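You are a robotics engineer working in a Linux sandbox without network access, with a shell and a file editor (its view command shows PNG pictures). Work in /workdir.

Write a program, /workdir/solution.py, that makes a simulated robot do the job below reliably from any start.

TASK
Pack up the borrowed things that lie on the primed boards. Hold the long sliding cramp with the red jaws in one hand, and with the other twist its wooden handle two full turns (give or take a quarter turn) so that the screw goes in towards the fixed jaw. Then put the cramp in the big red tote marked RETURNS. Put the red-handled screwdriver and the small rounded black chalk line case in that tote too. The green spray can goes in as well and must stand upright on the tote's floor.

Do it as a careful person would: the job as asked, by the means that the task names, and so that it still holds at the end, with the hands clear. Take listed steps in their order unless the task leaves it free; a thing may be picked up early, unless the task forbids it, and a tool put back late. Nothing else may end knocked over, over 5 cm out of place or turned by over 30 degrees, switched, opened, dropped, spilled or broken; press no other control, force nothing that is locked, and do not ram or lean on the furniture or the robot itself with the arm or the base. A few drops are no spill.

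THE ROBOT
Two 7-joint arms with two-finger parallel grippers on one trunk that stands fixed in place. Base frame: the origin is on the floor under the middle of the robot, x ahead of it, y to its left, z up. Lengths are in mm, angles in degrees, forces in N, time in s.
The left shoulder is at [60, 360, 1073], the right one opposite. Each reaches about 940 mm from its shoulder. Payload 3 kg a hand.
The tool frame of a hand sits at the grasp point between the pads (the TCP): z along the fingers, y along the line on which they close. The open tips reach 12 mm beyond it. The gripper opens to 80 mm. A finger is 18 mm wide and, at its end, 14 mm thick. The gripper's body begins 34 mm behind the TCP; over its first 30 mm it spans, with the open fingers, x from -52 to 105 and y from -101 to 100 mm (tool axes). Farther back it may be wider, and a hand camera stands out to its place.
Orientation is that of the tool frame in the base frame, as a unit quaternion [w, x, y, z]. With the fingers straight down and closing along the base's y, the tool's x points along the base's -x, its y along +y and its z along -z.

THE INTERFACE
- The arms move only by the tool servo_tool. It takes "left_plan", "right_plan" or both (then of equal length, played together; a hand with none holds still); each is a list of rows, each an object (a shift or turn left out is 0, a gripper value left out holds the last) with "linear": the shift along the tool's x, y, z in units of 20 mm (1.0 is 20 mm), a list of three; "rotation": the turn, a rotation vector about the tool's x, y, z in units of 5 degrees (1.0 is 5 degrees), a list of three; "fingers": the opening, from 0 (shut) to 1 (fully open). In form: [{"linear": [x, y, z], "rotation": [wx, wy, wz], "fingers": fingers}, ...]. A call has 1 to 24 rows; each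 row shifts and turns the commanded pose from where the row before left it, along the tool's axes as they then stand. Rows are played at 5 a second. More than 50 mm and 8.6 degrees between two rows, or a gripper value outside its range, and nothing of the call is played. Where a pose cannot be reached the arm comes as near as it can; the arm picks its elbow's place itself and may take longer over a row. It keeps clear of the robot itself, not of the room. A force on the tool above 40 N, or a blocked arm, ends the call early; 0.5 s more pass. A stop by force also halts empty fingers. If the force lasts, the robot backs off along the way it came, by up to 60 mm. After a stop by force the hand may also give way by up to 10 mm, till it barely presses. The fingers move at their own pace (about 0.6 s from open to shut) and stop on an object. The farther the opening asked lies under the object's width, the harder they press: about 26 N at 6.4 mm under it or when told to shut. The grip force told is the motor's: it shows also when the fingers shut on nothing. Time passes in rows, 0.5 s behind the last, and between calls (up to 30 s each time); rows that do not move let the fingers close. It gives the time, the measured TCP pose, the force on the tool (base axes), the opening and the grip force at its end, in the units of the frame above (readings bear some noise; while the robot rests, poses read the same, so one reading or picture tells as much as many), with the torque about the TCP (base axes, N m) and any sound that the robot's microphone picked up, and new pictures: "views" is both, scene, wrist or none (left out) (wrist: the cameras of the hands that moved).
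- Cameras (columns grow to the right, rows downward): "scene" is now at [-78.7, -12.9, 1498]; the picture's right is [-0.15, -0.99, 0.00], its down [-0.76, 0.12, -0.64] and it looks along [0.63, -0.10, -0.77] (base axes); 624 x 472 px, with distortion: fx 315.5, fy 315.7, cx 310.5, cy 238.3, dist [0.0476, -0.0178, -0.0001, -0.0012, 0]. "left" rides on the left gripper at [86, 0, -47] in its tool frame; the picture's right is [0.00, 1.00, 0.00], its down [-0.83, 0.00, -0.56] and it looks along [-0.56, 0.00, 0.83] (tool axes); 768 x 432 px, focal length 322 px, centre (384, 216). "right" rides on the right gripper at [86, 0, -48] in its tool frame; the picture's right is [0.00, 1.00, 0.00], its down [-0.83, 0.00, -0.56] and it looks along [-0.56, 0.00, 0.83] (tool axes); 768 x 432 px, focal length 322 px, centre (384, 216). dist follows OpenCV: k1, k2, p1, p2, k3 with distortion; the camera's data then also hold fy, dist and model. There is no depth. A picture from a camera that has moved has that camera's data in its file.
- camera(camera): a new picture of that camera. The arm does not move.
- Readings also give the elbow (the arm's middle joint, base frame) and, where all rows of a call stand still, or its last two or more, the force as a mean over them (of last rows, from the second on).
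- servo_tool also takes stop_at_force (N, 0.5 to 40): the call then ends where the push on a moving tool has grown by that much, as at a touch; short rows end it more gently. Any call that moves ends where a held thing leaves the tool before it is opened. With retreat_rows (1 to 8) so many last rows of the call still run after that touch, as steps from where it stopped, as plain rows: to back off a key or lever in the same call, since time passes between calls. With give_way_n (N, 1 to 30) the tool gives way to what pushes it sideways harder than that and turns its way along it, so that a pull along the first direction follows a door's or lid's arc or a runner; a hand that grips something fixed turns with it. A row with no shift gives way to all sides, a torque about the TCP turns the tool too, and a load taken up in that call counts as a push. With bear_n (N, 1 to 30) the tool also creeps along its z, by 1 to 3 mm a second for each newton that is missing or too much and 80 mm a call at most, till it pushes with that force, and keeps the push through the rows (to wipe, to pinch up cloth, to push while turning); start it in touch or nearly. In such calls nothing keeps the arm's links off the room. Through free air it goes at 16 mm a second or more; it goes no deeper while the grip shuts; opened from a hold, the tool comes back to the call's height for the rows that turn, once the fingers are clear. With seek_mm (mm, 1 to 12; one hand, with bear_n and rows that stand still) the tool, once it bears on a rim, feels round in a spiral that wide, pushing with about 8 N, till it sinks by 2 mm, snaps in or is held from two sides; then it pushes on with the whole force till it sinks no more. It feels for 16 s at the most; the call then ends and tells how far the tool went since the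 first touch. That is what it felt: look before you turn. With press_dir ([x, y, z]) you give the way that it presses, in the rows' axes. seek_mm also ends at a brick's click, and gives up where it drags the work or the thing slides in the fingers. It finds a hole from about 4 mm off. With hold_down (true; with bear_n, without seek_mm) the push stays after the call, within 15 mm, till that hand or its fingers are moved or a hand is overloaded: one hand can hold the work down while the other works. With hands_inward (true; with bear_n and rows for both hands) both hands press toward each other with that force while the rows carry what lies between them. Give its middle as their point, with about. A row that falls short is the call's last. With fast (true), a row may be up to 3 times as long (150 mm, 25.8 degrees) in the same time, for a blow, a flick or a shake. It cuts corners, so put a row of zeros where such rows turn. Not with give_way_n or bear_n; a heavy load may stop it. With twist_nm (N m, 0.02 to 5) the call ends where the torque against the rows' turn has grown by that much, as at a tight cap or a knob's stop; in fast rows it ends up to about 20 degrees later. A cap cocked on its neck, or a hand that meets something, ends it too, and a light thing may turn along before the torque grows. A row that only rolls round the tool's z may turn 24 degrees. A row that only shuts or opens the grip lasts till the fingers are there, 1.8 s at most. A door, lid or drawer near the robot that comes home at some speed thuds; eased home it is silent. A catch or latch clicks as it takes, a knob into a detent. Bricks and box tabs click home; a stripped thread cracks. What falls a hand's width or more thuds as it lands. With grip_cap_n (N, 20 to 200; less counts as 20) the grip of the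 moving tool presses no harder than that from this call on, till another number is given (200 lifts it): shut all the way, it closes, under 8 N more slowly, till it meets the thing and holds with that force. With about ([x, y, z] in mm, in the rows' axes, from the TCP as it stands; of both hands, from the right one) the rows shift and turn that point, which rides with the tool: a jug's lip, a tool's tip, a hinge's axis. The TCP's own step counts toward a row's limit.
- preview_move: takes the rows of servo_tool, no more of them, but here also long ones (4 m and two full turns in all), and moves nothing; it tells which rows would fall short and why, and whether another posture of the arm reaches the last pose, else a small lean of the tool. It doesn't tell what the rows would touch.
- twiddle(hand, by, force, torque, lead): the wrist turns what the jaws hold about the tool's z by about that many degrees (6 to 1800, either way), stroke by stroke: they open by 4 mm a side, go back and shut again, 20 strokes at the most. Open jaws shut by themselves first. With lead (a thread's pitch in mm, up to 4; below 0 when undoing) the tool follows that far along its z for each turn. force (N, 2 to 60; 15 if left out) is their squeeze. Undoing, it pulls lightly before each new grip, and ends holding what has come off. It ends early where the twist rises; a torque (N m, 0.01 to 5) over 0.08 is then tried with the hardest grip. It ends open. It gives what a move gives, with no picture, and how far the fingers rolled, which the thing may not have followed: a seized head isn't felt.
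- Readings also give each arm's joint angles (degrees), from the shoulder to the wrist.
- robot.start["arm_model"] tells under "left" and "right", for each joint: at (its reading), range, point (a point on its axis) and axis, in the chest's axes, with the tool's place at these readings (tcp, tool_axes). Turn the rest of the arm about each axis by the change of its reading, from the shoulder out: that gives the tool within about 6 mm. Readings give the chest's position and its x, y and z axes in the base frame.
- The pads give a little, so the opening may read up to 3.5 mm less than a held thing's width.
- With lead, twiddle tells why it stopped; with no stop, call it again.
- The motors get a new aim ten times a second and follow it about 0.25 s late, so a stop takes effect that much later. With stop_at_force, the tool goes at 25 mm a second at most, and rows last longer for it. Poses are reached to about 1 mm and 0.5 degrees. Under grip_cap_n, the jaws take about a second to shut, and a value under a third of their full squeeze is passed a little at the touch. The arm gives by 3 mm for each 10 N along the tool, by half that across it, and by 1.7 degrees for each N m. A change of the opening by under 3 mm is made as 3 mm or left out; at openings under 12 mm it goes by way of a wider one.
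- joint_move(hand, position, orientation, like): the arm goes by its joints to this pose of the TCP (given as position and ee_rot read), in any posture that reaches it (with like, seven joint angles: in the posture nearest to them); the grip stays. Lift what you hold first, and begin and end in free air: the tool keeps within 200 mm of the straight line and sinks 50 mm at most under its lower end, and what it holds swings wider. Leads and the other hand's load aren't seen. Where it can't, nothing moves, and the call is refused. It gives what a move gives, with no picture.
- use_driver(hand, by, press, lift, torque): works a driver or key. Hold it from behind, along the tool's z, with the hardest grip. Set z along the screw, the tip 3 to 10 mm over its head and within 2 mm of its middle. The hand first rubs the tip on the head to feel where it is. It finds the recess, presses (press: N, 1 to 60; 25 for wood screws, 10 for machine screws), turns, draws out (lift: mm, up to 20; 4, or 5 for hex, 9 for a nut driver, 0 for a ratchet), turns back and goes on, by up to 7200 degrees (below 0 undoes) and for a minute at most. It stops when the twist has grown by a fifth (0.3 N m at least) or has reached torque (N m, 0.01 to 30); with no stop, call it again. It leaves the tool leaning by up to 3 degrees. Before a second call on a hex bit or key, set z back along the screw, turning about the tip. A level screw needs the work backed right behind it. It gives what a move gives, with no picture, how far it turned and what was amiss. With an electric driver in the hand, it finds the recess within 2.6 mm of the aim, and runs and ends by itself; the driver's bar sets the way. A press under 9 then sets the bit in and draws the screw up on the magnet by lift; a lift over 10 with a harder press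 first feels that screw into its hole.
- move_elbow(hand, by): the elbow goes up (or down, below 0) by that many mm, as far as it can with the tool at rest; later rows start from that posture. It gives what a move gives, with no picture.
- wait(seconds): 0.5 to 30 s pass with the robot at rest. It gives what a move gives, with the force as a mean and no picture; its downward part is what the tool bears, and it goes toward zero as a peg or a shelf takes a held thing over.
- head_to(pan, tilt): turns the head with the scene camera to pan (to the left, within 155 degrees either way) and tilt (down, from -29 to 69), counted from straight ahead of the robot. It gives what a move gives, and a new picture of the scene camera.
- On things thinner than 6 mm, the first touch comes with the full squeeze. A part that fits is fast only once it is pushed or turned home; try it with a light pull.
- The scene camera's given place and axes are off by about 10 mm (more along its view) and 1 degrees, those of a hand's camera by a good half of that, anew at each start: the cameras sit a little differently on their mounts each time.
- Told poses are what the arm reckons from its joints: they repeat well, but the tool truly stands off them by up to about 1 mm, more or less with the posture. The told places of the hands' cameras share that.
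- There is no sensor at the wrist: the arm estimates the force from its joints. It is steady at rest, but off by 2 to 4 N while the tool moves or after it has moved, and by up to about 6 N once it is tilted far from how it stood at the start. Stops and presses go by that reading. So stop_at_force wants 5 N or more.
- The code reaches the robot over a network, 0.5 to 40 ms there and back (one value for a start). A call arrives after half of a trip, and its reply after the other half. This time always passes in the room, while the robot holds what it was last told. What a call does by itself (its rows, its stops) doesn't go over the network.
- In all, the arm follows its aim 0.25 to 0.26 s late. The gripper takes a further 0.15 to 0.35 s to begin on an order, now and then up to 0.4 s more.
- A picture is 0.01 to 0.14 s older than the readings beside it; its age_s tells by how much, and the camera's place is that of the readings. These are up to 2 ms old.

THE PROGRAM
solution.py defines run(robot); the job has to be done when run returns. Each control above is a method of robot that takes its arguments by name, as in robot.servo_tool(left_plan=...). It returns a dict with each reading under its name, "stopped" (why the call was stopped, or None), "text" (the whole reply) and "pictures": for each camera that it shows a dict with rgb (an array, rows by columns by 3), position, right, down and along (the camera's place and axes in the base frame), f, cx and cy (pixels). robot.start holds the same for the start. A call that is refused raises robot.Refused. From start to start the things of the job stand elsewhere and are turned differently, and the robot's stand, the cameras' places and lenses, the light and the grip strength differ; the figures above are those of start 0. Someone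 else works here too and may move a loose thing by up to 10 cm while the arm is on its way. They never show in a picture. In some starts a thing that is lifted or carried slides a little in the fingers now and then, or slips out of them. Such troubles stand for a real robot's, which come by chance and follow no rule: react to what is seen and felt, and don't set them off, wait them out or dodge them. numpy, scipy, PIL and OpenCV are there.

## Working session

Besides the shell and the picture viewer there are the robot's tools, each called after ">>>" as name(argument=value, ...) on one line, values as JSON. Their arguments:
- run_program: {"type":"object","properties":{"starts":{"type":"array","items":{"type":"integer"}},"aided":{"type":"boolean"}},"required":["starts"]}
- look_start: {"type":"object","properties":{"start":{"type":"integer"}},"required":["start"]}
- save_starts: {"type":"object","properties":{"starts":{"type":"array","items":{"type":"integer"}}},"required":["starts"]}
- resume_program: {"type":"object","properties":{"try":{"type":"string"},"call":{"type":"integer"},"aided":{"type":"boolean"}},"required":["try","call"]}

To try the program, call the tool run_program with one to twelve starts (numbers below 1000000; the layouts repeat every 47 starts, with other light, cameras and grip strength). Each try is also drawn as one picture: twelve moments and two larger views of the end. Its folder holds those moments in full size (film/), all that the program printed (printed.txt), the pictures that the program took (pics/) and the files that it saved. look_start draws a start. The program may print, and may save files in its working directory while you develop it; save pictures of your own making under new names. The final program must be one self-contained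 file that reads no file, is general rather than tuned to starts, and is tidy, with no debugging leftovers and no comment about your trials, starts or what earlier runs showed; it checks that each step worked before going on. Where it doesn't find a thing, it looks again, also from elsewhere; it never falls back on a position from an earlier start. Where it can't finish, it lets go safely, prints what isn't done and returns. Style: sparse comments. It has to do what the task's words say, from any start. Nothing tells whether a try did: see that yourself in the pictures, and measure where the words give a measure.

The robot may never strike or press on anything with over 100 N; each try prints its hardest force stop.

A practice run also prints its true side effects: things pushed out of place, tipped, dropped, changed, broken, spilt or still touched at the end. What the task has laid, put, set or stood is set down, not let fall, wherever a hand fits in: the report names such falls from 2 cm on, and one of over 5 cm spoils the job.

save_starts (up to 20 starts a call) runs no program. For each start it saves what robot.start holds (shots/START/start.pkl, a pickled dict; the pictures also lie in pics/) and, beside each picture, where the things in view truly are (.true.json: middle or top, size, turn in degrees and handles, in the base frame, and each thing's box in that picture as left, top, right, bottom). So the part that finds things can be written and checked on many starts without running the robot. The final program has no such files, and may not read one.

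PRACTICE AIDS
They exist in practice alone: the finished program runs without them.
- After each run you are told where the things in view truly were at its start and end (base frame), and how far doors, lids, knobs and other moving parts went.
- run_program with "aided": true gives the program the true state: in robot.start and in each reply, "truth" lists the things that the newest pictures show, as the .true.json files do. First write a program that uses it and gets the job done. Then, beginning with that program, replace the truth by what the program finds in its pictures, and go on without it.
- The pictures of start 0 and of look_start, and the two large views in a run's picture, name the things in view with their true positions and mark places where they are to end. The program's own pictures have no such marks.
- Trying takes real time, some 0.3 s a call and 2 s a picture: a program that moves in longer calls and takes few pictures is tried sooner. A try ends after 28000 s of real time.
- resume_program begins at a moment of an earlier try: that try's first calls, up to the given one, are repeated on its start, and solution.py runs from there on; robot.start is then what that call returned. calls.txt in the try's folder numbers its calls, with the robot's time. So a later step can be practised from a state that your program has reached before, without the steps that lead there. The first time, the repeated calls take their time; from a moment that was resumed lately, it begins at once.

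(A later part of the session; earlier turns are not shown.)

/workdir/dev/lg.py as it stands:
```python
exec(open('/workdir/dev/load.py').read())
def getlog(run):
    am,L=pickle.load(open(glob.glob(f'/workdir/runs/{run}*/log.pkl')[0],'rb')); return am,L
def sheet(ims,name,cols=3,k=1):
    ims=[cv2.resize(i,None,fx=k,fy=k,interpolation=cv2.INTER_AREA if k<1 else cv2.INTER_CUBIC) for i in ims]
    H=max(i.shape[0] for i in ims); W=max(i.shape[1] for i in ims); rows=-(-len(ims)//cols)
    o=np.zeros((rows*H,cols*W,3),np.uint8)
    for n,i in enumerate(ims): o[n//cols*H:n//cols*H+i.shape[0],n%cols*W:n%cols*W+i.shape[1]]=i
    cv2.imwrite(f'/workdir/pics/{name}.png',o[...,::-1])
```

```bash
cd /workdir; cat src/e_plan.py
```

```text
# ---------------------------------------------------------------- planning

Grip = namedtuple('Grip', 'thing pose width')  # pose: the tool in the thing's frame
Plan = namedtuple('Plan', 'merit grip path q')
TRUNK = (shift(-120, 0, 1100), (90, 110, 600))
NOTHING = np.empty((0, 4))
STROKE = 90


def best(plans):
    return max(filter(None, plans), key=lambda plan: plan.merit, default=None)


def opening_for(width):
    return min(width + 32, 80)


def load_of(grip):
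    return carried_balls(inv(grip.pose), grip.thing.balls) if grip else NOTHING


class Space:
    """One arm among what it has to keep clear of."""

    def __init__(self, arm, boxes, balls):
        self.arm, self.boxes, self.balls = arm, boxes + [TRUNK], balls

    def beside(self, arm, q):
        """The same, with the other arm in these postures as well."""
        return Space(self.arm, self.boxes[:-1], np.vstack([self.balls, *arm.balls(q, PALM)]))

    def gap(self, balls):
        return np.minimum(box_gap(balls, self.boxes), ball_gap(balls, self.balls))

    def clearance(self, q, tip, low=False):
        """tip holds the balls of fingers and load; with low, these may touch the boards."""
        balls = self.arm.balls(q, np.vstack([PALM, tip]))
        raised = balls[..., :-len(tip), :] if low else balls
        own = ball_gap(balls[..., 11:14, :], balls[..., 14:, :])
        return np.minimum(np.minimum(self.gap(balls), own), (raised[..., 2] - raised[..., 3]).min(-1) - BOARD)

    def trace(self, paths, anchor, tip):
        """For each tool path, the best joint path and its merit, which is -inf where there is none."""
        arm, length = self.arm, paths.shape[1]
        goals = np.repeat(paths, 5, 0)
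        q, miss = np.zeros((len(goals), length, 7)), np.zeros((len(goals), length))
        q[:, anchor], miss[:, anchor] = arm.ik(goals[:, anchor], arm.seeds(paths[:, anchor]), 26, True)
        for i in [*range(anchor + 1, length), *range(anchor - 1, -1, -1)]:
            q[:, i], miss[:, i] = arm.ik(goals[:, i], q[:, i - np.sign(i - anchor)], 5)
        slack = np.minimum(q - arm.low, arm.high - q).min((1, 2))
        sound = (miss.max(1) < 1.5) & (slack > 4) & (np.abs(np.diff(q, axis=1)).max((1, 2), initial=0) < 45)
        room = np.full(len(q), -1.0)
        if sound.any():
            room[sound] = self.clearance(q[sound], tip, low=True).min(1)
        strain = np.abs(q[:, anchor, [2, 4]]).sum(1) / 400
        merit = np.where(room > 0, np.sqrt(room.clip(0, 20) / 20) + np.sqrt(slack.clip(0, 25) / 25) - strain, -np.inf)
        chosen = 5 * np.arange(len(paths)) + merit.reshape(-1, 5).argmax(1)
        return q[chosen], merit[chosen]

    def choose(self, paths, anchor, tip, bonus=0.0, grip=None):
        """The best of the paths as a plan, or None."""
        keep = self.arm.in_reach(paths).all(1)
        if not keep.any():
            return None
        q, merit = self.trace(paths[keep], anchor, tip)
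        merit += np.broadcast_to(bonus, keep.shape)[keep]
        i = merit.argmax()
        return Plan(merit[i], grip, paths[keep][i], q[i]) if np.isfinite(merit[i]) else None

    def route(self, start, goal, tip, laden):
        """Postures that lead from start to goal through free air."""
        ends = np.array([start, goal])
        near = self.clearance(ends, tip)
        share = np.linspace(0, 1, 25)
        wanted = np.minimum(40, np.minimum(near[0] - 1 + 150 * share, near[1] - 1 + 150 * share[::-1]))
        weights = np.array([np.interp(share, np.linspace(0, 1, 4), corner) for corner in np.eye(4)]).T
        straight = np.linspace(start, goal, 4)
        spread = np.array([1, 1.2, 1, 1, 0.7, 0.7, 0.5]) * np.array([0, 1, 1, 0])[:, None]
        tries = straight[None]
        for size in (30, 25, 15, 10, 0):
            q = weights @ tries
            short = (wanted - self.clearance(q, tip)).clip(0).max(1)
            cost = norm(np.diff(tries, axis=1), axis=2).sum(1) + 10 * short
            if laden:
                up = self.arm.fk(q)[0][:, 2, :3].reshape(len(q), -1, 3)
                sway = norm(up - np.linspace(up[0, 0], up[0, -1], len(share)), axis=2).max(1)
                cost += 500 * (sway - 0.3).clip(0)
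            i = cost.argmin()
            if short[i] < 3 and len(tries) == 1:
                return ends[1:]
            if not size:
                break
            noise = rng.normal(size=(70, 4, 7)) * 0.6 + rng.normal(size=(70, 1, 7))
            noise *= spread * size * rng.uniform(0.2, 1, (70, 1, 1))
            noise[0] = 0
            tries = tries[i] + noise
            tries[:, 1:3] = tries[:, 1:3].clip(self.arm.low + 6, self.arm.high - 6)
        if self.clearance(q[i], tip).min() < min(8, near.min() - 3):
            raise Setback('there is no free way for the arm')
        return tries[i, 1:]


def grips_on(thing, pose, sites):
    """All ways to take the thing at that pose, each with its cost."""
    grips, bottom = [], thing.bottom()
    for point, closing, width, tilts, cost in sites:
        point = carried(pose, np.array([point], float))[0]
        closing = pose[:3, :3] @ closing
        yaw = np.degrees(np.arctan2(-closing[0], closing[1]))
        for tilt, flip in zip(*grid(sorted({*tilts, *np.negative(tilts)}), (0, 180))):
            tool = shift(*point) @ turn(Z, yaw + flip) @ turn(Y, tilt) @ DOWN
            sine, cosine = abs(tool[2, 0]), abs(tool[2, 2])
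            too_low = max(bottom - 0.5 + 12 * cosine + 9 * sine - point[2], 0)
            grip = Grip(thing, inv(pose) @ tool @ shift(z=-too_low / max(cosine, 0.5)), width)
            if ball_gap(carried_balls(grip.pose, PALM), thing.balls) > 3:
                grips.append((grip, cost + (tilt / 80) ** 2))
    return grips


def pick_paths(tool):
    """In along the fingers, then straight up; the grasp is the fourth pose."""
    tool = tool[..., None, :, :]
    return np.concatenate([tool @ shift(z=[-90, -55, -25, 0]), shift(z=[35, 75, 120]) @ tool], -3)


def pick_plans(space, thing, pose=None, sites=None):
    pose = thing.pose if pose is None else pose
    options = [(grip, cost) for grip, cost in grips_on(thing, pose, sites or thing.sites())
               if space.arm.in_reach(pose @ grip.pose)]
    plans = []
    for width in {grip.width for grip, _ in options}:
        alike = [option for option in options if option[0].width == width]
        paths = pick_paths(pose @ np.array([grip.pose for grip, _ in alike]))
        q, merit = space.trace(paths, 3, finger_balls(opening_for(width)))
        plans += [Plan(merit[i] - cost, grip, paths[i], q[i])
                  for i, (grip, cost) in enumerate(alike) if np.isfinite(merit[i])]
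    return sorted(plans, key=lambda plan: -plan.merit)


def put_plan(space, picks, rests, rise, cost):
    """The best pick together with a way straight down to a resting pose, as a pair of plans.

    rests are poses to start the search from; cost rates any pose near them.
    """
    thing = picks[0].grip.thing
    grips = np.array([pick.grip.pose for pick in picks])
    merits = np.array([pick.merit for pick in picks])
    fingers = finger_balls(max(pick.grip.width for pick in picks) + 14)
    used = rng.integers(len(picks), size=len(rests))
    found = []
    for size in (14, 7, 3, 0):
        tool = rests @ grips[used]
        keep = space.arm.in_reach(tool @ shift(z=3))
        rests, used, tool = rests[keep], used[keep], tool[keep]
        if not keep.any():
            break
        hand = carried_balls(tool, np.vstack([PALM, fingers]))
        load = carried_balls(rests, thing.balls)
        load = np.concatenate([load + [0, 0, lift, 0] for lift in (0, 25, 50, 75)], 1)
        hand_room, load_room = box_gap(hand, space.boxes), box_gap(load, space.boxes)
        value = merits[used] - cost(rests) + np.minimum(hand_room, 25) / 25 + np.minimum(load_room, 30) / 30
        value += np.minimum(hand_room, load_room - 2).clip(max=6) / 4
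        top = np.argsort(-value)[:30]
        found += [(value[i], used[i], tool[i]) for i in top[:20] if min(hand_room[i], load_room[i] - 2) > 0]
        again = np.repeat(top, 25)
        x, y, yaw = rng.normal(size=(3, len(again))) * size
        rests, used = shift(x, y) @ rests[again] @ turn(Z, 0.7 * yaw), used[again]
    if not found:
        return None
    value, used, tool = map(np.array, zip(*found))
    paths = shift(z=rise * np.array([1, 0.75, 0.5, 0.3, 0.12, 0])) @ tool[:, None]
    q, merit = space.trace(paths, 5, fingers)
    i = (merit + value).argmax()
    if np.isfinite(merit[i]):
        return picks[used[i]], Plan(merit[i] + value[i], picks[used[i]].grip, paths[i], q[i])
    return None


def cramp_rests(tote, cramp):
    """The cramp is too long to lie flat: its fixed jaw goes into a corner, then its end is lowered."""
    paths = []
    for half in (0, 180):
        poses = []
        for pitch, gap, height in ((30, 22, 235), (30, 22, 120), (30, 22, 14), (30, 2, 6), (24, 2, 1),
                                   (18, 2, 0), (13, 2, 0), (7, 2, 0)):
            tilted = turn(Z, 35.8) @ turn(Y, -pitch)
            corner = carried(tilted, cramp.points).min(0)
            poses.append(shift(*(np.r_[gap - tote.INNER, tote.FLOOR + height] - corner)) @ tilted)
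        paths.append(tote.pose @ turn(Z, half) @ poses)
    return np.array(paths)


def twist_paths(cramp_pose, middle):
    """In to the handle, one stroke, and out again."""
    angles = np.add.outer(middle, STROKE * np.array([0.5, 0.5, 0.5, 0.25, 0, -0.25, -0.5, -0.5, -0.5]))
    away = shift(z=[-90, -45, 0, 0, 0, 0, 0, -45, -90])
    return cramp_pose[..., None, :, :] @ shift(*Cramp.HANDLE) @ turn(X, angles + 180) @ away


def twist_plan(holder, twister, grip):
    """Where one hand is to hold the cramp so that the other can work its handle."""
    x, y, z, yaw, roll, middle = rng.uniform((340, -60, 1010, 60, 15, 65), (480, 160, 1130, 130, 65, 115), (160, 6)).T
    poses = shift(x, y, z) @ turn(Z, yaw) @ turn(X, -roll)
    held, held_merit = holder.trace((poses @ grip.pose)[:, None], 0, np.vstack([finger_balls(18), load_of(grip)]))
    top = np.argsort(-held_merit)[:60]
    q, merit = twister.trace(twist_paths(poses[top], middle[top]), 4, finger_balls(80))
    apart = ball_gap(twister.arm.balls(q, PALM), holder.arm.balls(held[top], PALM)).min(1)
    merit += held_merit[top] + np.where(apart > 15, np.minimum(apart, 60) / 50, -np.inf) - (z[top] - 1010) / 400
    i = merit.argmax()
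    return Plan(merit[i], grip, poses[top[i]] @ grip.pose, held[top[i]]) if np.isfinite(merit[i]) else None
```

```bash
cd /workdir; cat src/f_job.py; cat dev/stub.py; cat dev/vis.py
```

```text
# ---------------------------------------------------------------- the job

RAISE = 18


class Job:
    def __init__(self, robot):
        self.rig = Rig(robot)
        self.cramp, self.driver, self.chalk, self.can = Cramp(), Screwdriver(), ChalkLine(), Can()
        self.tote = Tote()
        self.items = [self.cramp, self.driver, self.chalk, self.can]
        self.eyes = Eyes(self.rig, self.tote, self.items)
        self.held = dict.fromkeys(HANDS)
        self.first_places = None
        self.turned = 0.0

    # -- moving about

    def follow_hands(self):
        for hand, grip in self.held.items():
            if grip:
                grip.thing.pose = self.rig.tool(hand) @ inv(grip.pose)

    def space(self, hand, skip=None, other='now'):
        """other tells where to reckon with the other arm: 'now', 'parked' or None."""
        self.follow_hands()
        own = self.held[hand] and self.held[hand].thing
        boxes = [box for thing in self.items + [self.tote]
                 if thing.pose is not None and thing not in (skip, own) for box in thing.boxes()]
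        balls = [[*(arm.shoulder - drop * Z), 95] for arm in self.rig.arms.values() for drop in (0, 110, 220)]
        if other:
            arm = self.rig.arms[OTHER[hand]]
            q = arm.parked if other == 'parked' else self.rig.joints(OTHER[hand])
            balls += list(arm.balls(q, np.vstack([PALM, finger_balls(self.rig.width(OTHER[hand]))])))
        return Space(self.rig.arms[hand], boxes, np.array(balls))

    def tip(self, hand):
        return np.vstack([finger_balls(self.rig.width(hand)), load_of(self.held[hand])])

    def travel(self, hand, goal):
        q = self.rig.joints(hand)
        if np.abs(goal - q).max() < 1:
            return
        for stop in self.space(hand).route(q, goal, self.tip(hand), bool(self.held[hand])):
            count = int((np.abs(stop - q) / (50, 40, 50, 50, 70, 70, 120)).max()) + 1
            for posture in np.linspace(q, stop, count + 1)[1:]:
                stopped = self.rig.swing(hand, posture)
                self.check_hold(hand)
                if stopped:
                    raise Setback(f'the {hand} arm was stopped on its way')
            q = stop

    def park(self, hand):
        self.travel(hand, self.rig.arms[hand].parked)

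    def check_hold(self, hand):
        grip = self.held[hand]
        if grip and self.rig.width(hand) < grip.width - 12:
            self.follow_hands()
            self.held[hand] = None
            raise Setback(f'the {grip.thing.name} slipped out of the fingers')

    def observe(self, *cameras):
        """Looks afresh; tells whether anything is no longer where it was."""
        self.follow_hands()
        return self.eyes.update(cameras, [grip.thing for grip in self.held.values() if grip])

    def look_at(self, hand, target, distance, rolls):
        """Brings a hand's camera to where it sees the target from about that distance."""
        lean, bearing, roll = grid((0, 15, 30), range(0, 360, 30), rolls)
        tools = (shift(*target) @ turn(Z, bearing) @ turn(Y, -lean) @ turn(Z, roll - bearing) @ turn(Y, 27)
                 @ DOWN @ shift(-86, 0, 47) @ shift(*(-distance * turn(Y, -27)[:3, 2])))
        plan = self.space(hand).choose(tools[:, None], 0, self.tip(hand), -lean / 40)
        if plan:
            self.travel(hand, plan.q[0])
        return bool(plan)

    # -- taking and setting down

    def close_on(self, hand, plan):
        """Goes to the thing, looks at it once more and shuts the fingers on it."""
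        rig, grip, thing = self.rig, plan.grip, plan.grip.thing
        rig.grip(hand, 80)
        self.travel(hand, plan.q[0])
        if self.observe(hand, 'scene'):
            raise Setback('something is no longer where it was')
        path = pick_paths(thing.pose @ grip.pose)
        (rig.line(hand, path[0], path[2], step=10, opening=opening_for(grip.width), stop_at_force=8)
         or rig.line(hand, path[3], step=3, stop_at_force=6))
        grip = grip._replace(pose=inv(thing.pose) @ rig.tool(hand))
        arrived = norm(rig.tool(hand)[:3, 3] - path[3, :3, 3]) < 11
        if arrived:
            rig.grip(hand, 0)
        if not arrived or not -6 < rig.width(hand) - grip.width < 8:
            rig.grip(hand, opening_for(grip.width))
            rig.line(hand, path[0])
            raise Setback(f'the fingers did not get hold of the {thing.name}')
        self.held[hand] = grip

    def lift(self, hand):
        tool = self.rig.tool(hand)
        for height, step in ((35, 8), (120, 20)):
            self.rig.line(hand, shift(z=height) @ tool, step=step)
            self.check_hold(hand)

    def release(self, hand, clear):
        """Opens a little and rises straight up by that much."""
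        self.follow_hands()
        self.rig.grip(hand, self.held[hand].width + 14)
        self.held[hand] = None
        tool = self.rig.tool(hand)
        self.rig.line(hand, shift(z=30) @ tool, step=8)
        self.rig.line(hand, shift(z=clear) @ tool)

    def lower(self, hand, rest, clear):
        """Straight down until the held thing stands on what is below."""
        rig, name = self.rig, self.held[hand].thing.name
        (rig.line(hand, shift(z=clear) @ rest, shift(z=16) @ rest, step=5, stop_at_force=9)
         or rig.line(hand, shift(z=-4) @ rest, step=1.5, stop_at_force=6))
        self.check_hold(hand)
        height = rig.tool(hand)[2, 3] - rest[2, 3]
        if height > 16:
            rig.line(hand, shift(z=clear) @ rest)
            raise Setback(f'the {name} met something on its way down')
        self.release(hand, clear - height)

    def plan_to_tote(self, space, picks):
        thing, tote = picks[0].grip.thing, self.tote
        x, y, yaw = rng.uniform(-1, 1, (3, 4000))
        rests = tote.pose @ shift(x * 150, y * 130, tote.FLOOR + thing.height) @ turn(Z, 180 * yaw)

        def cost(poses):
            return 100.0 * (np.abs((inv(tote.pose) @ poses)[:, :2, 3]) > tote.INNER).any(1)

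        return put_plan(space, picks, rests, 235, cost)

    def plan_to_board(self, space, picks):
        """To a spot between those where the things first lay, near the arm that serves the tote."""
        thing = picks[0].grip.thing
        spots = rng.dirichlet(np.full(len(self.first_places), 0.4), 1500) @ self.first_places
        spots += 0.1 * (self.first_places.mean(0) - spots)
        rests = shift(*spots.T, BOARD + thing.height) @ turn(Z, rng.uniform(0, 360, len(spots)))
        shoulder = min((arm.shoulder[:2] for arm in self.rig.arms.values()),
                       key=lambda place: norm(place - self.tote.pose[:2, 3]))

        def cost(poses):
            place = poses[:, :2, 3]
            astray = norm(place[:, None] - spots[:300], axis=2).min(1)
            return (norm(place - shoulder, axis=1) - 620).clip(0) / 100 + (astray - 10).clip(0) / 5

        return put_plan(space, picks, rests, 110, cost)

    def put(self, hand, planner, plan=None):
        """Sets the held thing down, planning anew if the place has changed meanwhile."""
        for _ in range(4):
            if not plan:
                found = planner(self.space(hand), [Plan(0, self.held[hand], None, None)])
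                if not found:
                    break
                plan = found[1]
            self.travel(hand, plan.q[0])
            if not self.observe(hand, 'scene'):
                return self.lower(hand, plan.path[-1], plan.path[0, 2, 3] - plan.path[-1, 2, 3])
            plan = None
        raise Setback(f'there is no place for the {self.held[hand].thing.name}')

    def move(self, thing, to_tote=True):
        """Takes the thing to the tote or, where no arm reaches both, first to a nearer spot."""
        spaces = {hand: self.space(hand, thing, 'parked') for hand in HANDS}
        picks = {hand: pick_plans(spaces[hand], thing) for hand in HANDS}
        for planner in (self.plan_to_tote, self.plan_to_board)[not to_tote:]:
            options = [(hand, planner(spaces[hand], picks[hand])) for hand in HANDS if picks[hand]]
            options = [(hand, *plans) for hand, plans in options if plans]
            if options:
                hand, pick, put = max(options, key=lambda option: option[2].merit)
                self.park(OTHER[hand])
                self.close_on(hand, pick)
                self.lift(hand)
                self.put(hand, planner, put)
                return self.observe(hand)
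        raise Setback(f'no arm reaches the {thing.name}')

    # -- the cramp

    def plan_cramp_to_tote(self, space, grip):
        paths = cramp_rests(self.tote, self.cramp) @ grip.pose
        return space.choose(paths, 4, finger_balls(grip.width + 14), grip=grip)

    def plan_cramp_picks(self, space, pose):
        """The picks whose grip also serves for laying the cramp in the tote."""
        alone = self.space('right', self.cramp, 'parked')
        options = [(pick, self.plan_cramp_to_tote(alone, pick.grip)) for pick in pick_plans(space, self.cramp, pose)]
        return [pick._replace(merit=pick.merit + put.merit) for pick, put in options if put]

    def take_cramp(self):
        """On the board the bar reaches only the finger tips, so the left hand raises one end for a deep grip."""
        rig, cramp = self.rig, self.cramp
        left, right = self.space('left', cramp, None), self.space('right', cramp, None)
        options = []
        for along, pivot in cramp.ENDS:
            tipped = cramp.tipped(pivot, BOARD + RAISE)
            sites = [((along, 30, -2), Y, 18, (0, 15, 30, 42), 0)]
            raisings = pick_plans(left, cramp, sites=sites)
            for pick in self.plan_cramp_picks(right, tipped)[:4]:
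                raisings += pick_plans(left.beside(right.arm, pick.q[3:4]), cramp, sites=sites)[:2]
            for raising in raisings:
                picks = self.plan_cramp_picks(right.beside(left.arm, raising.q[[0, 3]]), tipped)
                options += [(raising.merit + pick.merit, raising, tipped, pick) for pick in picks]
        if not options:
            pick = best(self.plan_cramp_picks(self.space('right', cramp, 'parked'), cramp.pose))
            if not pick:
                self.move(cramp, to_tote=False)
                raise Setback('the cramp had to be brought nearer first')
            self.park('left')
            self.close_on('right', pick)
            return self.lift('right')
        _, raising, tipped, pick = max(options, key=lambda option: option[0])
        motion = inv(raising.path[3] @ inv(raising.grip.pose)) @ tipped
        self.park('right')
        self.close_on('left', raising)
        rig.line('left', cramp.pose @ motion @ self.held['left'].pose, step=6)
        self.check_hold('left')
        self.close_on('right', pick)
        self.held['left'] = None
        rig.grip('left', 34)
        rig.line('left', rig.tool('left') @ shift(z=-90))
        self.park('left')
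        self.lift('right')

    def measure_cramp(self, path):
        """Finds how the cramp sits in the holding hand, from both ends of the other hand's stroke."""
        views = []
        for tool in (path[-1], path[0]):
            self.rig.line('left', *turning(self.rig.tool('left'), tool))
            views.append(self.eyes.view('left'))
        self.follow_hands()
        self.eyes.fit_held(self.cramp, views)
        self.held['right'] = self.held['right']._replace(pose=inv(self.cramp.pose) @ self.rig.tool('right'))

    def twist(self):
        rig = self.rig
        plan = twist_plan(self.space('right', other=None), self.space('left', self.cramp, None), self.held['right'])
        if not plan:
            raise Setback('there is no room to work the handle')
        self.travel('right', plan.q[0])
        middles = np.arange(65, 116, 10)
        space = self.space('left', self.cramp)
        plan = space.choose(twist_paths(self.cramp.pose, middles), 4, finger_balls(80))
        if not plan:
            raise Setback('the left hand does not reach the handle')
        stroke = inv(self.cramp.pose) @ plan.path
        rig.grip('left', 80)
        self.travel('left', plan.q[-1])
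        self.measure_cramp(plan.path)
        path = self.cramp.pose @ stroke
        rig.grip('left', 40)
        rig.line('left', path[0], path[2], step=5, stop_at_force=8)
        while self.turned < 720 - 10:
            rig.grip('left', 0)
            rig.line('left', path[6], angle=7.6)
            self.turned += STROKE
            rig.grip('left', 40)
            if self.turned < 710:
                rig.line('left', path[2], angle=7.6)
        rig.line('left', path[-1])
        rig.grip('left', 80)
        self.measure_cramp(path)

    def lay_cramp(self):
        rig = self.rig
        self.park('left')
        for _ in range(4):
            plan = self.plan_cramp_to_tote(self.space('right'), self.held['right'])
            if not plan:
                break
            self.travel('right', plan.q[0])
            if self.observe('right', 'scene'):
                continue
            path = plan.path
            (rig.line('right', *path[:3], step=5, stop_at_force=10)
             or rig.line('right', *path[3:], step=2.5, angle=1, stop_at_force=12))
            self.check_hold('right')
            if rig.tool('right')[2, 3] > path[5, 2, 3] + 8:
                rig.line('right', path[2], path[0])
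                continue
            self.release('right', 200)
            return self.observe('right')
        raise Setback('the cramp does not go into the tote')

    def pack_cramp(self):
        if not self.held['right']:
            self.take_cramp()
        if self.turned < 710:
            self.twist()
        self.lay_cramp()

    # -- the whole

    def run(self):
        self.eyes.survey(self)
        self.first_places = np.array([thing.pose[:2, 3] for thing in self.items])
        for thing in self.items:
            for _ in range(6):
                try:
                    self.observe('scene')
                    if self.tote.holds(thing):
                        break
                    self.pack_cramp() if thing is self.cramp else self.move(thing)
                except Setback as setback:
                    print(setback)
        for hand in HANDS:
            self.park(hand)


def turning(start, goal):
    """Way points round the handle, 90 mm from it."""
    hub = start @ shift(z=90)
    vector = rotation_of(inv(start) @ goal)
    return [hub @ spin(vector * k) @ shift(z=-90) for k in (0.25, 0.5, 0.75)] + [goal]


def run(robot):
    Job(robot).run()

import pickle
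NAMES={'sliding cramp':'cramp','screwdriver':'screwdriver','black chalk line':'chalk line','primer spray can':'spray can','returns tote':'tote'}
LOG=[]
class Eyes:
    def __init__(s,rig,tote,items): s.rig,s.tote,s.items=rig,tote,items; s.job=None; s.first=True
    def view(s,c):
        s.rig.call('camera',camera=c); st=s.rig.state
        j=s.job; j.follow_hands()
        LOG.append(dict(cam=c,state={k:v for k,v in st.items() if k!='arm_model'},held={h:g and (g.thing.name,g.pose) for h,g in j.held.items()},poses={t.name:t.pose for t in s.items+[s.tote]},tag=s.tag))
        return st['truth']
    tag=''
    def update(s,cams,held):
        moved=False
        for c in cams:
            T=s.view(c); T=T['things'] if isinstance(T,dict) else T
            for t in T:
                th=next((x for x in s.items+[s.tote] if x.name==NAMES.get(t['name'])),None)
                if th is None or th in held: continue
                P=shift(*t['centre'])@turn(Z,t['yaw']+(90 if th is s.tote else 0))
                if th is s.items[0] and t['tilt']: P=P@turn(Y,-t['tilt'])
                if th.pose is not None and norm(P[:3,3]-th.pose[:3,3])>8: moved=True; print('moved',th.name,th.pose[:3,3].round(),t['centre'])
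                th.pose=P
        return moved
    def fit_held(s,thing,views):
        for T in views:
            T=T['things'] if isinstance(T,dict) else T
            for t in T:
                if t['name']=='sliding cramp handle':
                    d=carried(inv(thing.pose),np.array([t['centre']]))[0]; print('handle',d.round(1),t['now'])
    def survey(s,job):
        s.job=job; s.tag='first'; s.update(['scene','left','right'],[])
        s.tag='survey'
        mid=s.tote.pose[:3,3]*[1,1,0]+[-40,200,BOARD]
        for h in HANDS:
            job.park(OTHER[h])
            for b,off in ((-70,0),(0,0),(70,0)):
                lean,bearing,roll=grid((0,15,30),range(0,360,30),(b,))
                tools = (shift(*mid) @ turn(Z, bearing) @ turn(Y, -lean) @ turn(Z, roll - bearing) @ turn(Y, 27) @ DOWN @ shift(-86, 0, 47) @ shift(*(-520 * turn(Y, -27)[:3, 2])))
                plan = job.space(h).choose(tools[:, None], 0, job.tip(h), -lean / 40)
                if plan: job.travel(h,plan.q[0]); s.update([h],[])
                else: print('no view',h,b)
        s.tag=''
_call=Rig.call
def call(self,control,**a):
    r=_call(self,control,**a)
    if r: print(self.state['t'],control,str(r)[:110])
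    if control=='joint_move':
        e=np.abs(self.joints(a['hand'])-a['like']).max()
        if e>20: print(self.state['t'],'posture off',round(e,1),np.round(a['like']),self.joints(a['hand']))
    return r
Rig.call=call
for _n in ('close_on','lower','twist','lay_cramp'):
    def _w(f,n):
        def g(self,*a):
            print(self.rig.state['t'],n,a[0] if a else '',(a[1].grip.thing.name,round(a[1].merit,2),a[1].path[3,:3,2].round(2)) if n=='close_on' else a[1][:3,3].round() if n=='lower' else ''); self.eyes.tag=n
            r=f(self,*a); print('  done',self.rig.state['t'],[self.rig.width(h) for h in HANDS],self.rig.force('right')); self.eyes.tag='after '+n; return r
        return g
    setattr(Job,_n,_w(getattr(Job,_n),_n))
def run(robot):
    try: Job(robot).run()
    finally: pickle.dump((robot.start['arm_model'],LOG),open('log.pkl','wb'))
exec(open('/workdir/dev/lg.py').read())
class FakeRobot:
    class Refused(Exception): pass
    def __init__(s,st): s.start=st
def world(st):
    rig=Rig(FakeRobot(st)); things=[Tote(),Cramp(),Screwdriver(),ChalkLine(),Can()]
    return rig,things,Eyes(rig,things)
def draw(view,things,poses=None,k=1):
    im=cv2.resize((view.rgb-6).clip(0,255).astype(np.uint8),None,fx=k,fy=k,interpolation=cv2.INTER_CUBIC); eye=view.eye()
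    L=[(t.marked,(poses or {}).get(t,t.pose)) for t in things]
    if view.fingers is not None: L.append((PADS,view.fingers))
    for parts,P in L:
        if P is None: continue
        for part in parts:
            pts,n=view.outline(part,P,eye)
            if not len(pts): continue
            px,ok=view.project(carried(P,pts))
            for u in px[ok]: cv2.circle(im,tuple(np.round((u+.5)*k-.5).astype(int)),0 if k<2 else 1,(0,255,255),-1)
    return im
def err(t,P,T):
    d=(P[:3,3]-T[:3,3]); a=np.degrees(np.arctan2(P[1,0],P[0,0])-np.arctan2(T[1,0],T[0,0]))
    m={'tote':180,'chalk line':180,'spray can':1e-9}.get(t.name,360)
    return np.r_[d,(a+m/2)%m-m/2]
def truth_of(st):
    T=st['truth']; T=T['things'] if isinstance(T,dict) else T
    return true_poses(T)
def runs(pat): return [(r.split('/')[-1],int(r.split('start')[-1])) for r in sorted(glob.glob(f'/workdir/runs/{pat}*'))]
def getlog(run): return pickle.load(open(f'/workdir/runs/{run}/log.pkl','rb')) if 'start' in run else pickle.load(open(glob.glob(f'/workdir/runs/{run}*/log.pkl')[0],'rb'))
def fmt(e): return '['+' '.join(f'{v:.1f}' for v in e)+']'
```

```bash
cd /workdir; for f in dev/load.py dev/lg.py dev/v8.py dev/v9.py dev/v6.py dev/x3.py dev/x2.py dev/shape.py; do echo "### $f"; cat $f; done; ls runs | tr '\n' ' '; cat shots/0/pics/*scene*.true.json 2>/dev/null | head -c 3500 || ls shots/0
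```

```text
### dev/load.py
import pickle,time,json,glob,sys
for f in sorted(glob.glob('/workdir/src/[a-f]_*.py')): exec(compile(open(f).read(),f,'exec'))
np.set_printoptions(precision=1,suppress=True,linewidth=170)
NAMES={'sliding cramp':'cramp','screwdriver':'screwdriver','black chalk line':'chalk line','primer spray can':'spray can','returns tote':'tote'}
def true_poses(T):
    out={}
    for t in T:
        n=NAMES.get(t['name'])
        if n: out[n]=shift(*t['centre'])@turn(Z,t['yaw']+(90 if n=='tote' else 0))
    return out
def start(s):
    d=pickle.load(open(f'/workdir/shots/{s}/start.pkl','rb'))
    return d,true_poses(json.load(open(f'/workdir/shots/{s}/pics/000_scene.true.json'))['things'])
### dev/lg.py
exec(open('/workdir/dev/load.py').read())
def getlog(run):
    am,L=pickle.load(open(glob.glob(f'/workdir/runs/{run}*/log.pkl')[0],'rb')); return am,L
def sheet(ims,name,cols=3,k=1):
    ims=[cv2.resize(i,None,fx=k,fy=k,interpolation=cv2.INTER_AREA if k<1 else cv2.INTER_CUBIC) for i in ims]
    H=max(i.shape[0] for i in ims); W=max(i.shape[1] for i in ims); rows=-(-len(ims)//cols)
    o=np.zeros((rows*H,cols*W,3),np.uint8)
    for n,i in enumerate(ims): o[n//cols*H:n//cols*H+i.shape[0],n%cols*W:n%cols*W+i.shape[1]]=i
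    cv2.imwrite(f'/workdir/pics/{name}.png',o[...,::-1])
### dev/v8.py
exec(open('/workdir/dev/vis.py').read())
for run,s in runs('016')[int(sys.argv[1])::2]:
    am,L=getlog(run); d,T=start(s); rig,things,eyes=world(d); views=[]; t0=time.time(); C0=eyes.covariance.copy()
    for l in L:
        if l['tag'] in('','survey'): rig.state.update(l['state']); views.append(eyes.view(l['cam'],False)); T.update(truth_of(l['state']))
    for t in things:
        f=eyes.search(t,views)
        if f and f.found[t]>.5*f.seen[t]: eyes.keep(f)
    eyes.covariance=C0
    for t in things: eyes.covariance=eyes.doubting(t,t.spread)
    f=eyes.fit(views,{t:t.pose for t in things if t.pose is not None},eyes.covariance); eyes.keep(f)
    print(s,*[f'{fmt(err(t,t.pose,T[t.name]))} {f.found[t]/f.seen[t]:.2f}' if t.pose is not None else 'NONE' for t in things],round(time.time()-t0))
    o='   pre'
    for l in L:
        if l['tag'].startswith('pre') and l['cam']!='scene':
            rig.state.update(l['state']); v=eyes.view(l['cam'],False); t=next(t for t in things if t.name==l['tag'][4:])
            if t.pose is None: continue
            C=eyes.covariance.copy(); sl=eyes.slots[t]; C[sl,sl]+=np.square([2,2,.3,.2,.2,1])
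            f=eyes.fit([v],{t:t.pose},C); eyes.keep(f); o+=f' {t.name[:5]} {fmt(err(t,t.pose,truth_of(l["state"])[t.name]))} {f.seen[t]:.1f} {f.found[t]/max(f.seen[t],.01):.2f}'
    print(o)
### dev/v9.py
exec(open('/workdir/dev/vis.py').read())
import cProfile,pstats
if len(sys.argv)>1:
    run,s=runs('016')[3]; am,L=getlog(run); d,T=start(s); rig,things,eyes=world(d); views=[]
    for l in L:
        if l['tag'] in('','survey'): rig.state.update(l['state']); views.append(eyes.view(l['cam'],False))
    cProfile.run('for t in things: eyes.keep(eyes.search(t,views))','/tmp/p'); pstats.Stats('/tmp/p').sort_stats('cumtime').print_stats(18); sys.exit()
P0=PADS
for run,s in runs('016'):
    am,L=getlog(run); d,T=start(s); out=[]
    for scale in (1,):
      for PADS in ([],P0):
        rig,things,eyes=world(d); views=[]
        for l in L:
            if l['cam']!='scene': rig.state.update(l['state']); views.append(eyes.view(l['cam'],False)); T.update(truth_of(l['state']))
        for t in things: t.pose=T[t.name]; eyes.covariance=eyes.doubting(t,[.4,.4,.3,.1,1.5 if t.name=='cramp' else .1,.3])
        C=eyes.covariance
        for k in range(2): eyes.keep(eyes.fit(views,{t:t.pose for t in things} if not PADS else {},C))
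        tcp={h:(inv(next(v for v in views if v.camera.name==h).told)@next(v for v in views if v.camera.name==h).fingers) for h in HANDS}
        out.append({h:(inv(eyes.cameras[h].pose)@tcp[h])[:3,3] for h in HANDS})
        if not PADS: rot={h:rotation_of(eyes.cameras[h].pose)*10 for h in HANDS}
    print(s,*[f'{h} {fmt(out[0][h]-tcp[h][:3,3])} rot {fmt(rot[h])} pads-things {fmt(out[1][h]-out[0][h])}' for h in HANDS])
### dev/v6.py
exec(open('/workdir/dev/vis.py').read())
ims=[]
for s in range(int(sys.argv[1]),47,int(sys.argv[2])):
    d,T=start(s); rig,things,eyes=world(d); views=[eyes.view(c,False) for c in ('scene','left','right')]; o=''; t0=time.time(); R={}
    for t in things:
        f=eyes.search(t,views)
        if f and f.found[t]>.5*f.seen[t]: eyes.keep(f)
        R[t]=f
    eyes.covariance=world(d)[2].covariance
    for t in things: eyes.covariance=eyes.doubting(t,t.spread)
    f=eyes.fit(views,{t:t.pose for t in things if t.pose is not None},eyes.covariance); eyes.keep(f); R={t:f for t in things}
    for t in things:
        f=R[t]; o+=f' | {err(t,t.pose,T[t.name]).round().astype(int)} {f.seen[t]:.1f} {f.found[t]/f.seen[t]:.2f}' if t.pose is not None else ' | NONE'
    bad=any(t.pose is None or np.abs(err(t,t.pose,T[t.name])).max()>3.5 for t in things)
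    if bad: print(s,o,round(time.time()-t0))
    ims+=[draw(v,things,k=2)[600:,300:620] for v in views[1:]]
sheet(ims[:24],'a',6)
### dev/x3.py
def run(robot):
    j=Job(robot); e=j.eyes; e.job=j; rig=j.rig
    e.update(['scene','left','right'],[])
    mid=np.mean([t.pose[:3,3] for t in j.items],0); mid[2]=BOARD; e.tag='survey'
    try:
        for h in HANDS:
            j.park(OTHER[h])
            for r in (-80,80):
                if j.look_at(h,mid,500,(r,r*.75)): e.update([h],[])
                else: print('no view',h,r)
        print(rig.state['t'])
        e.tag='pre'
        for t in j.items:
            c=[(h,p) for h in HANDS for p in pick_plans(j.space(h,t,'parked'),t)[:1]]
            if c:
                h,p=max(c,key=lambda o:o[1].merit); j.park(OTHER[h]); j.travel(h,p.q[0]); e.tag='pre '+t.name; e.update([h,'scene'],[])
    except Setback as s: print(s)
    print(rig.state['t'])
    pickle.dump((robot.start['arm_model'],LOG),open('log.pkl','wb'))
### dev/x2.py
import time
np.set_printoptions(precision=1,suppress=True,linewidth=170)
def run(robot):
    t0=time.time(); j=Job(robot); e=j.eyes; e.job=j; rig=j.rig
    upd=e.update; e.update=lambda cams,held: upd(['scene'],held)
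    for c in ('scene','left','right'): upd([c],[])
    j.first_places = np.array([thing.pose[:2, 3] for thing in j.items])
    def st(tag):
        T=e.view('scene'); T=T['things'] if isinstance(T,dict) else T; o=''
        j.follow_hands(); tool=rig.tool('right')
        for x in T:
            if x['name'] in('sliding cramp','sliding cramp handle'): o+=str(carried(inv(tool),np.array([x['centre']]))[0])
        print(tag,rig.state['t'],rig.width('right'),o,'g',(-100*tool[2,:3]).round())
    try:
        j.take_cramp(); print('grip',j.held['right'].pose[:3,3],(j.held['right'].pose[:3,2]*100)); st('lifted')
        G=j.held['right'].pose
        sw=rig.swing
        def swing(h,q):
            r=sw(h,q); st('sw'); return r
        rig.swing=swing
        tw=twist_plan(j.space('right', other=None), j.space('left', j.cramp, None), j.held['right'])
        j.travel('right',tw.q[0]); rig.call('wait',seconds=8); st('wait')
        p=j.plan_cramp_to_tote(j.space('right'),j.held['right']); j.travel('right',p.q[0])
        rig.line('right',p.path[1]); st('in'); rig.line('right',p.path[0]); st('out')
    except Setback as s: print(s); st('end')
    print('real',round(time.time()-t0),'began',time.strftime('%H:%M:%S',time.gmtime(t0)))
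### dev/shape.py
exec(open('/workdir/dev/vis.py').read())
def truth_of(st):
    T=st['truth']; T=T['things'] if isinstance(T,dict) else T
    return true_poses(T)
def rbox(levels,r):
    a=np.radians([0,45,90]); out=[]
    for z,hx,hy in levels:
        for sx in(-1,1):
            for sy in(-1,1): out+=[[sx*(hx-r+r*np.cos(t)),sy*(hy-r+r*np.sin(t)),z] for t in a]
            out+=[[sx*hx,y*hy,z] for y in(-.4,0,.4)]+[[x*hx,sx*hy,z] for x in(-.4,0,.4)]
    return np.array(out)
def pad(p,s): return np.array([[x,s*y,z] for x,ys,z in((p[0],(p[1],p[2]),p[3]),(p[4],(p[1],p[7]),p[3]),(p[0],(p[1],p[5]),p[6]),(p[4],(p[1],p[5]),p[6])) for y in ys])
SH={ 'pad':([7.1,39.3,48.7,-5.7,-7.1,50,11.3,47.3],None),
 ('chalk line',0):([34.6,19.6,22.4,15],lambda p:pebble('black',p[:3],p[3]).points),
 ('spray can',0):([8.5,28,89.7,26],lambda p:lathe('green',[p[:2],p[2:]],axis=2).points),
 ('screwdriver',0):([-117,6.6,-107,12.7,-70,12.6,-18,8.2],lambda p:lathe('r',np.reshape(p,(-1,2))).points),
 ('screwdriver',1):([2.5],lambda p:lathe('r',[(-18,p[0]),(117,p[0])]).points),
 ('tote',0):([179,158.5,182,162,99,9],lambda p:rbox([(-100,p[0],p[1]),(p[4],p[2],p[3])],p[5])),
 ('cramp',0):([-210.5,-190,-42.5,39.5,11],lambda p:np.stack(grid(p[:2],p[2:4],(-p[4],p[4])),1)),
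 ('cramp',1):([49,71,-39.5,42.5,11],lambda p:np.stack(grid(p[:2],p[2:4],(-p[4],p[4])),1)),
 ('cramp',2):([90,7,140,10.5,160,10.5,170,7],lambda p:lathe('w',np.reshape(p,(-1,2)),centre=(0,-28,0)).points),
 ('cramp',3):([21,39,4],lambda p:block('s',(-190,204),p[:2],(-p[2],p[2])).points)}
off={}; n=0
for k,(p,_) in SH.items(): off[k]=np.arange(len(p))+n; n+=len(p)
th0=np.concatenate([p for p,_ in SH.values()]).astype(float); th=th0.copy()
sets=[]
for s in []:
    d,T=start(s); sets.append((d,[([(d,c) for c in('left','right')],T)]))
for run,s,groups in [(r,s,[([i for i,l in enumerate(getlog(r)[1]) if l['cam']!='scene'],None)]) for r,s in runs('016')]:
    am,L=getlog(run); d,T=start(s%47); G=[]
    for g,names in groups: G.append(([(L[i]['state'],L[i]['cam']) for i in g],{k:v for i in g for k,v in truth_of(L[i]['state']).items() if not names or k in names}))
    sets.append((d,G))
for it in range(4):
    H=np.eye(n)/3**2; b=H@(th0-th); stats={}
    PADS=[Part('black',pad(th[off['pad']],s)) for s in(-1,1)]
    for d,G in sets:
        rig,things,eyes=world(d); N={t.name:t for t in things}
        for k,(p,f) in SH.items():
            if f: N[k[0]].parts[k[1]].points=f(th[off[k]])
        sig=lambda t:{'tote':[.3,.3,.3,.03,.03,.2],'cramp':[.4,.4,.4,.3,1.5,.3],'screwdriver':[.6,.6,.5,.1,1,.4]}.get(t.name,[.4,.4,.4,.1,.1,.3])
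        # columns: shape, mounts, then things per group
        m=n+18+30*len(G); A=np.zeros((m,m)); r=np.zeros(m); A[n:n+18,n:n+18]=inv(eyes.covariance[:18,:18]); VV=[]
        for views,T in G:
            vs=[]
            for st,c in views: rig.state.update(st); vs.append(eyes.view(c,False))
            for t in things: t.pose=T.get(t.name); eyes.covariance=eyes.doubting(t,sig(t))
            eyes.keep(eyes.fit(vs,{t:t.pose for t in things if t.pose is not None},eyes.covariance,PADS)); VV.append((vs,{t:t.pose for t in things},T))
        mu=np.concatenate([np.r_[c.pose[:3,3],rotation_of(c.pose)] for c in eyes.cameras.values()]); r[n:n+18]=-A[n:n+18,n:n+18]@mu
        for gi,(vs,poses,T) in enumerate(VV):
            for t in things: t.pose=poses[t]
            for ti,t in enumerate(things):
                sl=n+18+30*gi+6*ti+np.arange(6); A[sl,sl]=1/np.square(sig(t))
                if t.pose is not None: D=inv(T[t.name])@t.pose; r[sl]=-A[sl,sl]*np.r_[D[:3,3],rotation_of(D)]
            for v in vs:
                jobs=[(k,N[k[0]].parts[k[1]],N[k[0]].pose,f,N[k[0]]) for k,(p,f) in SH.items() if f and N[k[0]].pose is not None]
                if v.fingers is not None: jobs+=[('pad',P,v.fingers,(lambda p,s=s:pad(p,s)),None) for P,s in zip(PADS,(-1,1))]
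                for k,part,pose,f,t in jobs:
                    eye=v.eye(); e=v.edges(part,pose,eye,eyes.boxes(t) if t else None,np.eye(12)*(.3 if it<2 else .01),.2)
                    if not e: continue
                    pts,nm=v.outline(part,pose,eye); px,keep=v.project(carried(pose,pts),eye)
                    if t: keep&=~hidden(eye[:3,3],carried(pose,pts),eyes.boxes(t),v.robot_balls)
                    nm=nm[keep]; p=th[off[k]]; fr=carried(inv(eye)@pose,part.points)[:,2]>25
                    h=lambda p:(v.project(carried(pose,f(p)[fr]),eye)[0]@nm.T).max(0)
                    J=np.stack([(h(p+.3*u)-h(p-.3*u))/.6 for u in np.eye(len(p))],1)
                    cols=np.r_[off[k],n+eyes.slots[v.camera]]; J=np.hstack([J,e.slopes[:,6:]])
                    if t: cols=np.r_[cols,n+18+30*gi+6*things.index(t)+np.arange(6)]; J=np.hstack([J,e.slopes[:,:6]])
                    w=e.found/e.noise**2/(1+(1.5*e.misses/e.reach)**2)**2
                    A[np.ix_(cols,cols)]+=J.T*w@J; r[cols]+=J.T*w@e.misses
                    stats.setdefault(k,[]).append((e.found.mean(),np.median(np.abs(e.misses))))
        K=np.linalg.solve(A[n:,n:],np.c_[A[n:,:n],r[n:]]); H+=A[:n,:n]-A[:n,n:]@K[:,:-1]; b+=r[:n]-A[:n,n:]@K[:,-1]
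    th+=np.linalg.solve(H,b); sd=np.sqrt(np.diag(inv(H)))
    if it in(2,3):
        for k in SH: print(k,th[off[k]],'sd',sd[off[k]],(np.mean(stats[k],0)*100).round())
004_start0 005_start0 006_start0 007_start2 008_start0 009_start0 010_start0 011_start0 012_start2 013_start0 014_start0 015_start1 015_start15 015_start44 015_start6 016_start12 016_start19 016_start20 016_start22 016_start27 016_start28 016_start29 016_start33 016_start40 016_start44 016_start5 016_start9 {"time_s": 0.0, "things": [{"name": "sliding cramp", "centre": [400.0, 233.0, 823.0], "size": [421.0, 85.0, 22.0], "yaw": 172.0, "tilt": 0, "foot_top_z": [812.0, 834.0], "box": [163, 211, 214, 362]}, {"name": "sliding cramp handle", "centre": [275.0, 278.0, 823.0], "moves": "turns", "axis": [0.99, -0.13, 0.0], "pivot": [315.0, 273.0, 823.0], "now": 0.0, "shut_open": [0.0, 2880.0], "box": [143, 306, 163, 343]}, {"name": "returns tote", "centre": [680.0, -210.0, 912.0], "size": [320.0, 360.0, 200.0], "yaw": -90.0, "tilt": 0, "foot_top_z": [812.0, 1012.0], "box": [274, 96, 417, 234]}, {"name": "screwdriver", "centre": [665.0, 155.0, 825.0], "size": [234.0, 26.0, 26.0], "yaw": 102.0, "tilt": 0, "foot_top_z": [812.0, 838.0], "box": [177, 186, 255, 209]}, {"name": "black chalk line", "centre": [839.0, 47.0, 834.0], "size": [70.0, 40.0, 45.0], "yaw": 171.0, "tilt": 0, "foot_top_z": [812.0, 857.0], "box": [244, 149, 257, 169]}, {"name": "primer spray can", "centre": [786.0, 210.0, 902.0], "size": [56.0, 56.0, 180.0], "yaw": -129.0, "tilt": 0, "foot_top_z": [812.0, 992.0], "box": [176, 123, 211, 183]}, {"name": "tote", "top": [680.0, -210.0, 816.0], "size": [312.0, 352.0], "yaw": -90.0}]}
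```

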